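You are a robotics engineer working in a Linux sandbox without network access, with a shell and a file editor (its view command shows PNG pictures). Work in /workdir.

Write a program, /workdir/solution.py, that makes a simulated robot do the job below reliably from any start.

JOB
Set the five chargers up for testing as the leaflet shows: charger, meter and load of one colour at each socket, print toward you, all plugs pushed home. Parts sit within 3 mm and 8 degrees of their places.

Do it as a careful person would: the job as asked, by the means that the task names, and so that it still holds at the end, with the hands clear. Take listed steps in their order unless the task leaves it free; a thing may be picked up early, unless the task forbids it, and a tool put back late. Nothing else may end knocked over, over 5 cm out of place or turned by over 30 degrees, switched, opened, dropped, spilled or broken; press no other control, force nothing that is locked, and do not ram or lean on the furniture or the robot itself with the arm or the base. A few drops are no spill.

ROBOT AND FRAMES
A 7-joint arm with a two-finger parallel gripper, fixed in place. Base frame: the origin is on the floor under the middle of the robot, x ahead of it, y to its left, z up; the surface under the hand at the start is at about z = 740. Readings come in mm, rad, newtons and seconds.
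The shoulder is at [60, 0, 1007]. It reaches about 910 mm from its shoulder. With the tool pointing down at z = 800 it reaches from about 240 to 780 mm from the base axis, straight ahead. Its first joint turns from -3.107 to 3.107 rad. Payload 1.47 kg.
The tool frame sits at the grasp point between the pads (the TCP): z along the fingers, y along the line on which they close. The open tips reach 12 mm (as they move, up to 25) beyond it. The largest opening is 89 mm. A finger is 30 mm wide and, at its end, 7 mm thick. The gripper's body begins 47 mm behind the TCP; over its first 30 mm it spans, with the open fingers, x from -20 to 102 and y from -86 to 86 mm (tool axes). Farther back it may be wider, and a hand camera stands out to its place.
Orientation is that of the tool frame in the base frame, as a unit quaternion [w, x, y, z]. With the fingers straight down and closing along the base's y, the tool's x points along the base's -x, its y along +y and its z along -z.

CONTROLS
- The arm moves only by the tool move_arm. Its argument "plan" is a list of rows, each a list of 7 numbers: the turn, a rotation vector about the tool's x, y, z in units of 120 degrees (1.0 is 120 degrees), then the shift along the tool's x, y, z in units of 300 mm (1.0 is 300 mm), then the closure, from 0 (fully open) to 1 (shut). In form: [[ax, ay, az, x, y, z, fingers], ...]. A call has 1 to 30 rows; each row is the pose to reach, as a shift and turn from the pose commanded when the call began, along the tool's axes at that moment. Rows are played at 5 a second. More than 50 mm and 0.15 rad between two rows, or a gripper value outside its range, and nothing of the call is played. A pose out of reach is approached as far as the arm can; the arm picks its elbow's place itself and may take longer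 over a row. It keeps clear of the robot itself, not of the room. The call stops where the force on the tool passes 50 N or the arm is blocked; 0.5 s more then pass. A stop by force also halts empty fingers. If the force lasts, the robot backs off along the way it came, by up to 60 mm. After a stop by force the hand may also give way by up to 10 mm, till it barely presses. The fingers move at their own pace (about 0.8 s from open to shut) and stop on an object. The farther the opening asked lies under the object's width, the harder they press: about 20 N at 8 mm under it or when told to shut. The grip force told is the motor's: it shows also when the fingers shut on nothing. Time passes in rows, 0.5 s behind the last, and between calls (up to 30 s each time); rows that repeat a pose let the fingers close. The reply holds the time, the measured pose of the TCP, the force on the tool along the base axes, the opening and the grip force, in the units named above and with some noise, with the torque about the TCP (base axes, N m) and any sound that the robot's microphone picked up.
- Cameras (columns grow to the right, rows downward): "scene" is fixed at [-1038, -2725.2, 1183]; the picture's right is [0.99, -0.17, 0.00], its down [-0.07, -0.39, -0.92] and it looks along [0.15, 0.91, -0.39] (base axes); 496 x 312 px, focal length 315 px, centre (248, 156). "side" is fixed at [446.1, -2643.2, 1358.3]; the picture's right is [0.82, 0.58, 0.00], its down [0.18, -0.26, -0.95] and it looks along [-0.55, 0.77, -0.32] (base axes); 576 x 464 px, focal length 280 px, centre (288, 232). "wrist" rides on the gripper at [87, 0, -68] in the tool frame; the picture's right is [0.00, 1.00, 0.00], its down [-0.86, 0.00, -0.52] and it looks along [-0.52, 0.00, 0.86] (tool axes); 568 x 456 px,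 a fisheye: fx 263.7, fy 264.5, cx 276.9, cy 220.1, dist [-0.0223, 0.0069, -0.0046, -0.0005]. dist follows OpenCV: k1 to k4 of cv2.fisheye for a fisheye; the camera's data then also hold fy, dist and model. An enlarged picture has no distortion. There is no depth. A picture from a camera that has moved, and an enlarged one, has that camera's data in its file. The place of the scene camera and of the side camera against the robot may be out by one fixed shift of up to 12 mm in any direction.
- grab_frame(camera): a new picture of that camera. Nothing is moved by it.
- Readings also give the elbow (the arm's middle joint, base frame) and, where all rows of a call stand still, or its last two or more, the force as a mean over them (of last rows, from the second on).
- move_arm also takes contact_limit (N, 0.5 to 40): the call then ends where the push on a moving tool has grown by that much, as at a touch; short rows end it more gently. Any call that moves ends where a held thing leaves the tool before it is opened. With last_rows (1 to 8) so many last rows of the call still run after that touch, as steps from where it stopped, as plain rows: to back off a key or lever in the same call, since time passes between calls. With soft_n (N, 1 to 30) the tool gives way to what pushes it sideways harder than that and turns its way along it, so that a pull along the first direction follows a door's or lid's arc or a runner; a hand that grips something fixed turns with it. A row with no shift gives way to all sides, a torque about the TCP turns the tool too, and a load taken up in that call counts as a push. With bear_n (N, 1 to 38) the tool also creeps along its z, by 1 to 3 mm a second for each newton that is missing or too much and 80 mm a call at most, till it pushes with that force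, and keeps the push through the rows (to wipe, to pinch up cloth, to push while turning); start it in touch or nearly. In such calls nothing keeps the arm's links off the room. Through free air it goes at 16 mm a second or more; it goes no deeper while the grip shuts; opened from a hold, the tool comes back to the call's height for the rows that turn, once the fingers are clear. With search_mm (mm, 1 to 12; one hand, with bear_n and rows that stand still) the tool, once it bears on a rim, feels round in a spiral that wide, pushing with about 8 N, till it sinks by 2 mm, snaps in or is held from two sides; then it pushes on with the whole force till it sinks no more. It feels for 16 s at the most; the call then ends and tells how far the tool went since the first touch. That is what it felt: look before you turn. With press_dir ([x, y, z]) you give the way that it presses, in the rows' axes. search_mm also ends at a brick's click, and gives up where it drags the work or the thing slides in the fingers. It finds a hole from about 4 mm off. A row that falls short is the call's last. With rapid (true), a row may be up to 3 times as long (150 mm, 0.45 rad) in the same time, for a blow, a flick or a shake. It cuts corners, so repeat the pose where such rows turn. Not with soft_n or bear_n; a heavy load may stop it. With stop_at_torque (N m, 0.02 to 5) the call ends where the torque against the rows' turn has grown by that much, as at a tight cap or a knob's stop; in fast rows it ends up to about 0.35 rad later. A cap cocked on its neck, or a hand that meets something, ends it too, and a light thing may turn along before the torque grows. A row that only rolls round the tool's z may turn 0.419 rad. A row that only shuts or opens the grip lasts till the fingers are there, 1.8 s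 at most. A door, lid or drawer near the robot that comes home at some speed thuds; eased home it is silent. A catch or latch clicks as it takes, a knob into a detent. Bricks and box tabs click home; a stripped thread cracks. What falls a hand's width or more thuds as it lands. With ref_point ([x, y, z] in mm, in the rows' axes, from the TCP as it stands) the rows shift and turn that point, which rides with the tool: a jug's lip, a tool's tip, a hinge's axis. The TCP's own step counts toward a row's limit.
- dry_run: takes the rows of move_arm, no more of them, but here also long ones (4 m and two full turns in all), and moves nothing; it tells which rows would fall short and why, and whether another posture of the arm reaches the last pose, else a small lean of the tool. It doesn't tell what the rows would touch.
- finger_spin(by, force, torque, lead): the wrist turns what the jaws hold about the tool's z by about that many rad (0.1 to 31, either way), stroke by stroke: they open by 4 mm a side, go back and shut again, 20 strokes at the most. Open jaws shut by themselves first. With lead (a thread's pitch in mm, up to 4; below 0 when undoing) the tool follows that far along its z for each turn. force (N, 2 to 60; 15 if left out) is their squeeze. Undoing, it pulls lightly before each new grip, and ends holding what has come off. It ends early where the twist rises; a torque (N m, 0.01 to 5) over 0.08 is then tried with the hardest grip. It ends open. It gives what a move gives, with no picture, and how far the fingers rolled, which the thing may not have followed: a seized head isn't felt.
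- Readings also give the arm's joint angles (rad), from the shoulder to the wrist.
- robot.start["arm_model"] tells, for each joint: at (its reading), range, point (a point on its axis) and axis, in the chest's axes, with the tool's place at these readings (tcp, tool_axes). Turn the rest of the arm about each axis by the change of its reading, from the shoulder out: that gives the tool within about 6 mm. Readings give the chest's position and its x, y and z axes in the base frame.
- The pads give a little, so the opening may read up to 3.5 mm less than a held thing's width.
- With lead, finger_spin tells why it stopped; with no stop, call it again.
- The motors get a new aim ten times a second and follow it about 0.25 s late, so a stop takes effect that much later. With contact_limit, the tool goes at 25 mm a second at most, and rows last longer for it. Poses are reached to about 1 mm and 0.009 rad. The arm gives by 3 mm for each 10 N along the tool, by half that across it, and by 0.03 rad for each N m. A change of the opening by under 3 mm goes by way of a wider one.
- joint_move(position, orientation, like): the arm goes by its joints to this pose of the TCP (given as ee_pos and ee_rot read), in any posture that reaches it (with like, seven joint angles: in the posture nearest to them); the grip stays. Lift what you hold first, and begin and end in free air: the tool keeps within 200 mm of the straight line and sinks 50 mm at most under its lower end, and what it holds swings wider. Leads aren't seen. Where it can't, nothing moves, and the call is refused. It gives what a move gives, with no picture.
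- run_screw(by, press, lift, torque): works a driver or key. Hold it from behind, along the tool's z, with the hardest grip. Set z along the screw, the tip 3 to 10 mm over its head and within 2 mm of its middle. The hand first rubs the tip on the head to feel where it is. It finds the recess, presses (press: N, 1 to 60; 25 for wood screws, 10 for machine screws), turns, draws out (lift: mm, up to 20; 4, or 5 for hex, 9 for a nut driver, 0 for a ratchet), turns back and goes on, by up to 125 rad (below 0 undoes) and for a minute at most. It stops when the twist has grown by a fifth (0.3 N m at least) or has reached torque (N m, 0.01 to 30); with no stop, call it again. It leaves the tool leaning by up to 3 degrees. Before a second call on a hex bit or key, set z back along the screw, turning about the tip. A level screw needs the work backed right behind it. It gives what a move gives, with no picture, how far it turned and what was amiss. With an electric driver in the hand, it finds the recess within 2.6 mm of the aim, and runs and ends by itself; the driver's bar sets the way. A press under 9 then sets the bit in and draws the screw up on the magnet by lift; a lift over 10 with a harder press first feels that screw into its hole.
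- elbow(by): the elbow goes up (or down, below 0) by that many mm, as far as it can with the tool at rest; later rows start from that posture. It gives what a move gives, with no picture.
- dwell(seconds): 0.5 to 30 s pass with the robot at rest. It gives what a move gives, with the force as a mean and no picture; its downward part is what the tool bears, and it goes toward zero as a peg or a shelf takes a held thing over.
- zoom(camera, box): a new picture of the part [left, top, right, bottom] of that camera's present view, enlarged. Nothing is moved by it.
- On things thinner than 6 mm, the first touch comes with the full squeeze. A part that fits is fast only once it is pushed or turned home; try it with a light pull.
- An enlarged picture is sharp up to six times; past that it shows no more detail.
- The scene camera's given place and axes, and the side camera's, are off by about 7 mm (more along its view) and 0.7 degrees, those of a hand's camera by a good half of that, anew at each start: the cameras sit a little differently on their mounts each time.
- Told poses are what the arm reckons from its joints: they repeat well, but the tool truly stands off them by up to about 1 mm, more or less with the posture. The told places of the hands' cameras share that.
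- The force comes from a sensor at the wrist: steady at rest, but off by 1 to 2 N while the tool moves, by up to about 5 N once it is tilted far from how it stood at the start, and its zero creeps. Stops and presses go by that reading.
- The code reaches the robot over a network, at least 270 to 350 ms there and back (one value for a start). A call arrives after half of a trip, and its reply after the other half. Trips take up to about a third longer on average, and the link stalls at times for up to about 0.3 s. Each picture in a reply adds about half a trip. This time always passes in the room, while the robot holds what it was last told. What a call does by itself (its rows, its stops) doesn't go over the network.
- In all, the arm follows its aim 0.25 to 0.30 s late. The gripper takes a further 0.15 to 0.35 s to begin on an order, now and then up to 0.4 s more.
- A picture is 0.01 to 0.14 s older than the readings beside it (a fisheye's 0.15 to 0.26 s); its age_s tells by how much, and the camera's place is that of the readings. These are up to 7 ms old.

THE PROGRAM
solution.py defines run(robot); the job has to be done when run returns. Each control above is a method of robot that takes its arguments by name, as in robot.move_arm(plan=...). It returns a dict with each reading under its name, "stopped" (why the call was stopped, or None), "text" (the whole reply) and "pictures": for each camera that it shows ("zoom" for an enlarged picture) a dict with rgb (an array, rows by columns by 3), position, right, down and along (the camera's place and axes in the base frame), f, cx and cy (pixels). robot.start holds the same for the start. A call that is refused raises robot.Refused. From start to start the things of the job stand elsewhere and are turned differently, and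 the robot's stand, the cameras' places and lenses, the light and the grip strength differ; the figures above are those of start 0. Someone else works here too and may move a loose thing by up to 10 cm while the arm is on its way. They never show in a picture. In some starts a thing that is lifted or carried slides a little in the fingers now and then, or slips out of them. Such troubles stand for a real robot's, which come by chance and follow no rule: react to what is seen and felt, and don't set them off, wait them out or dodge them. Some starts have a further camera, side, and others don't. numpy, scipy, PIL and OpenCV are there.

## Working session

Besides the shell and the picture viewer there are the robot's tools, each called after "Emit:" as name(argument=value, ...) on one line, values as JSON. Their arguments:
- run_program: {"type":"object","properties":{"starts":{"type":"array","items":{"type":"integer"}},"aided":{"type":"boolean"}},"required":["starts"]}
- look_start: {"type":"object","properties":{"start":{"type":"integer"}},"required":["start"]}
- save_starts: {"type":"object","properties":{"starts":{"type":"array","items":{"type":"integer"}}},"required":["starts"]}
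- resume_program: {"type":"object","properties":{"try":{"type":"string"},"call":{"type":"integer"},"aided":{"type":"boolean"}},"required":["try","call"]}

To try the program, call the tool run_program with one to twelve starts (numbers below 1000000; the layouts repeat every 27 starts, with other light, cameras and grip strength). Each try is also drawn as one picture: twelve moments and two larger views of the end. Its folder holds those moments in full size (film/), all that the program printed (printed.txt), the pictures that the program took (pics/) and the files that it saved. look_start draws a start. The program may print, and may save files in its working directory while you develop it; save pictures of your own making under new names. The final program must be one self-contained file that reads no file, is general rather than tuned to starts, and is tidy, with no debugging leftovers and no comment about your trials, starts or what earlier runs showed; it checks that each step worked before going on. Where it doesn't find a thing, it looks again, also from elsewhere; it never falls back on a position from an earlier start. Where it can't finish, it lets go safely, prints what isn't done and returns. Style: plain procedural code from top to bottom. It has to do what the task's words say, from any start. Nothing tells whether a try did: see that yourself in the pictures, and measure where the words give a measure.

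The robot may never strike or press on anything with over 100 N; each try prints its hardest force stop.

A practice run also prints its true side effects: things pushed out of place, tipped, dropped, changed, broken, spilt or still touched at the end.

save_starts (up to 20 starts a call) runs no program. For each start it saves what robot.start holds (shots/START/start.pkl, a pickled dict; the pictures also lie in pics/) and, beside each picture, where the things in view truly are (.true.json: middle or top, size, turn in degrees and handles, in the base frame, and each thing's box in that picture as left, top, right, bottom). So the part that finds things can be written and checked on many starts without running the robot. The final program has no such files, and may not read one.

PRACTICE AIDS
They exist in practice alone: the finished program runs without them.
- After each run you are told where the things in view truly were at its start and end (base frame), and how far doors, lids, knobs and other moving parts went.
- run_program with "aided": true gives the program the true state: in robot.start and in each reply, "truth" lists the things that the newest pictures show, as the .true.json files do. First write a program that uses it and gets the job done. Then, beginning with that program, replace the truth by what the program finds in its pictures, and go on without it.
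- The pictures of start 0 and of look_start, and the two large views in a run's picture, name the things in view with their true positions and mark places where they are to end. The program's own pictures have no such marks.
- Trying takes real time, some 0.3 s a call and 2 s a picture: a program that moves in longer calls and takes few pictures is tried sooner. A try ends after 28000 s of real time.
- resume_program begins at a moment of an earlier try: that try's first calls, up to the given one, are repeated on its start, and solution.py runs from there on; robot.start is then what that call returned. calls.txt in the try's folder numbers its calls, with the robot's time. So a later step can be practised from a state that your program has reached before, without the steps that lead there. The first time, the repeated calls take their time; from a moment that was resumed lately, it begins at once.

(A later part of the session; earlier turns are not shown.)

View /workdir/v/m3.png

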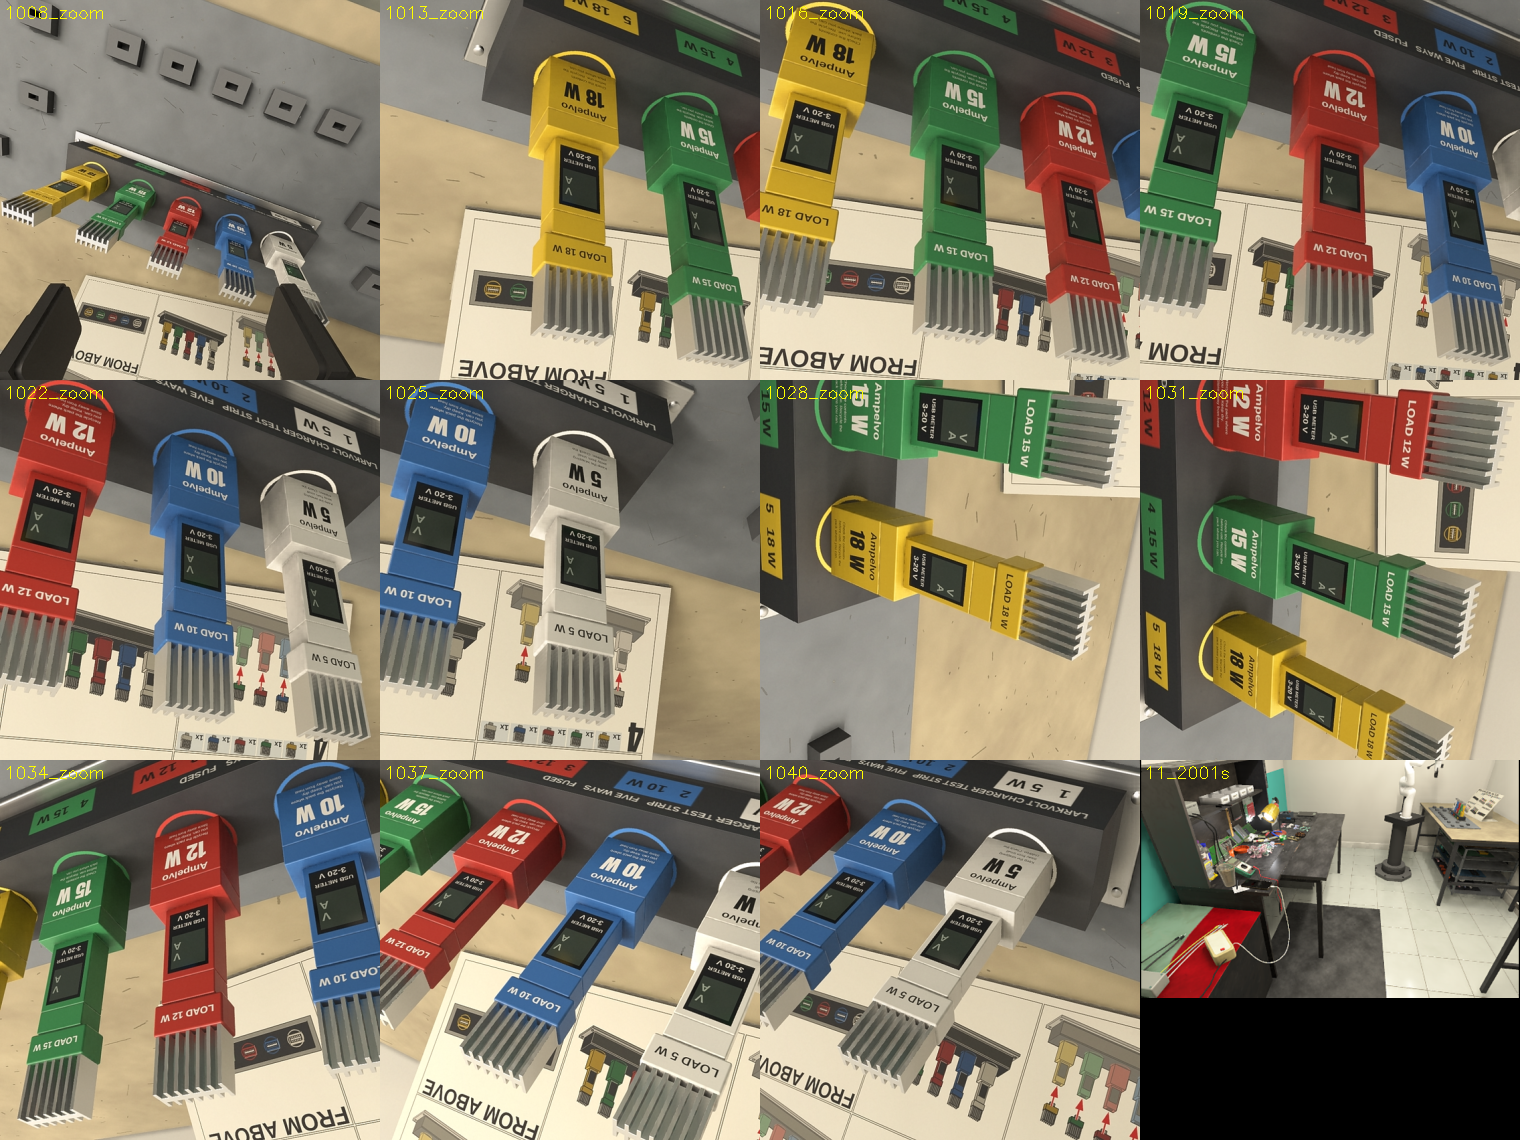

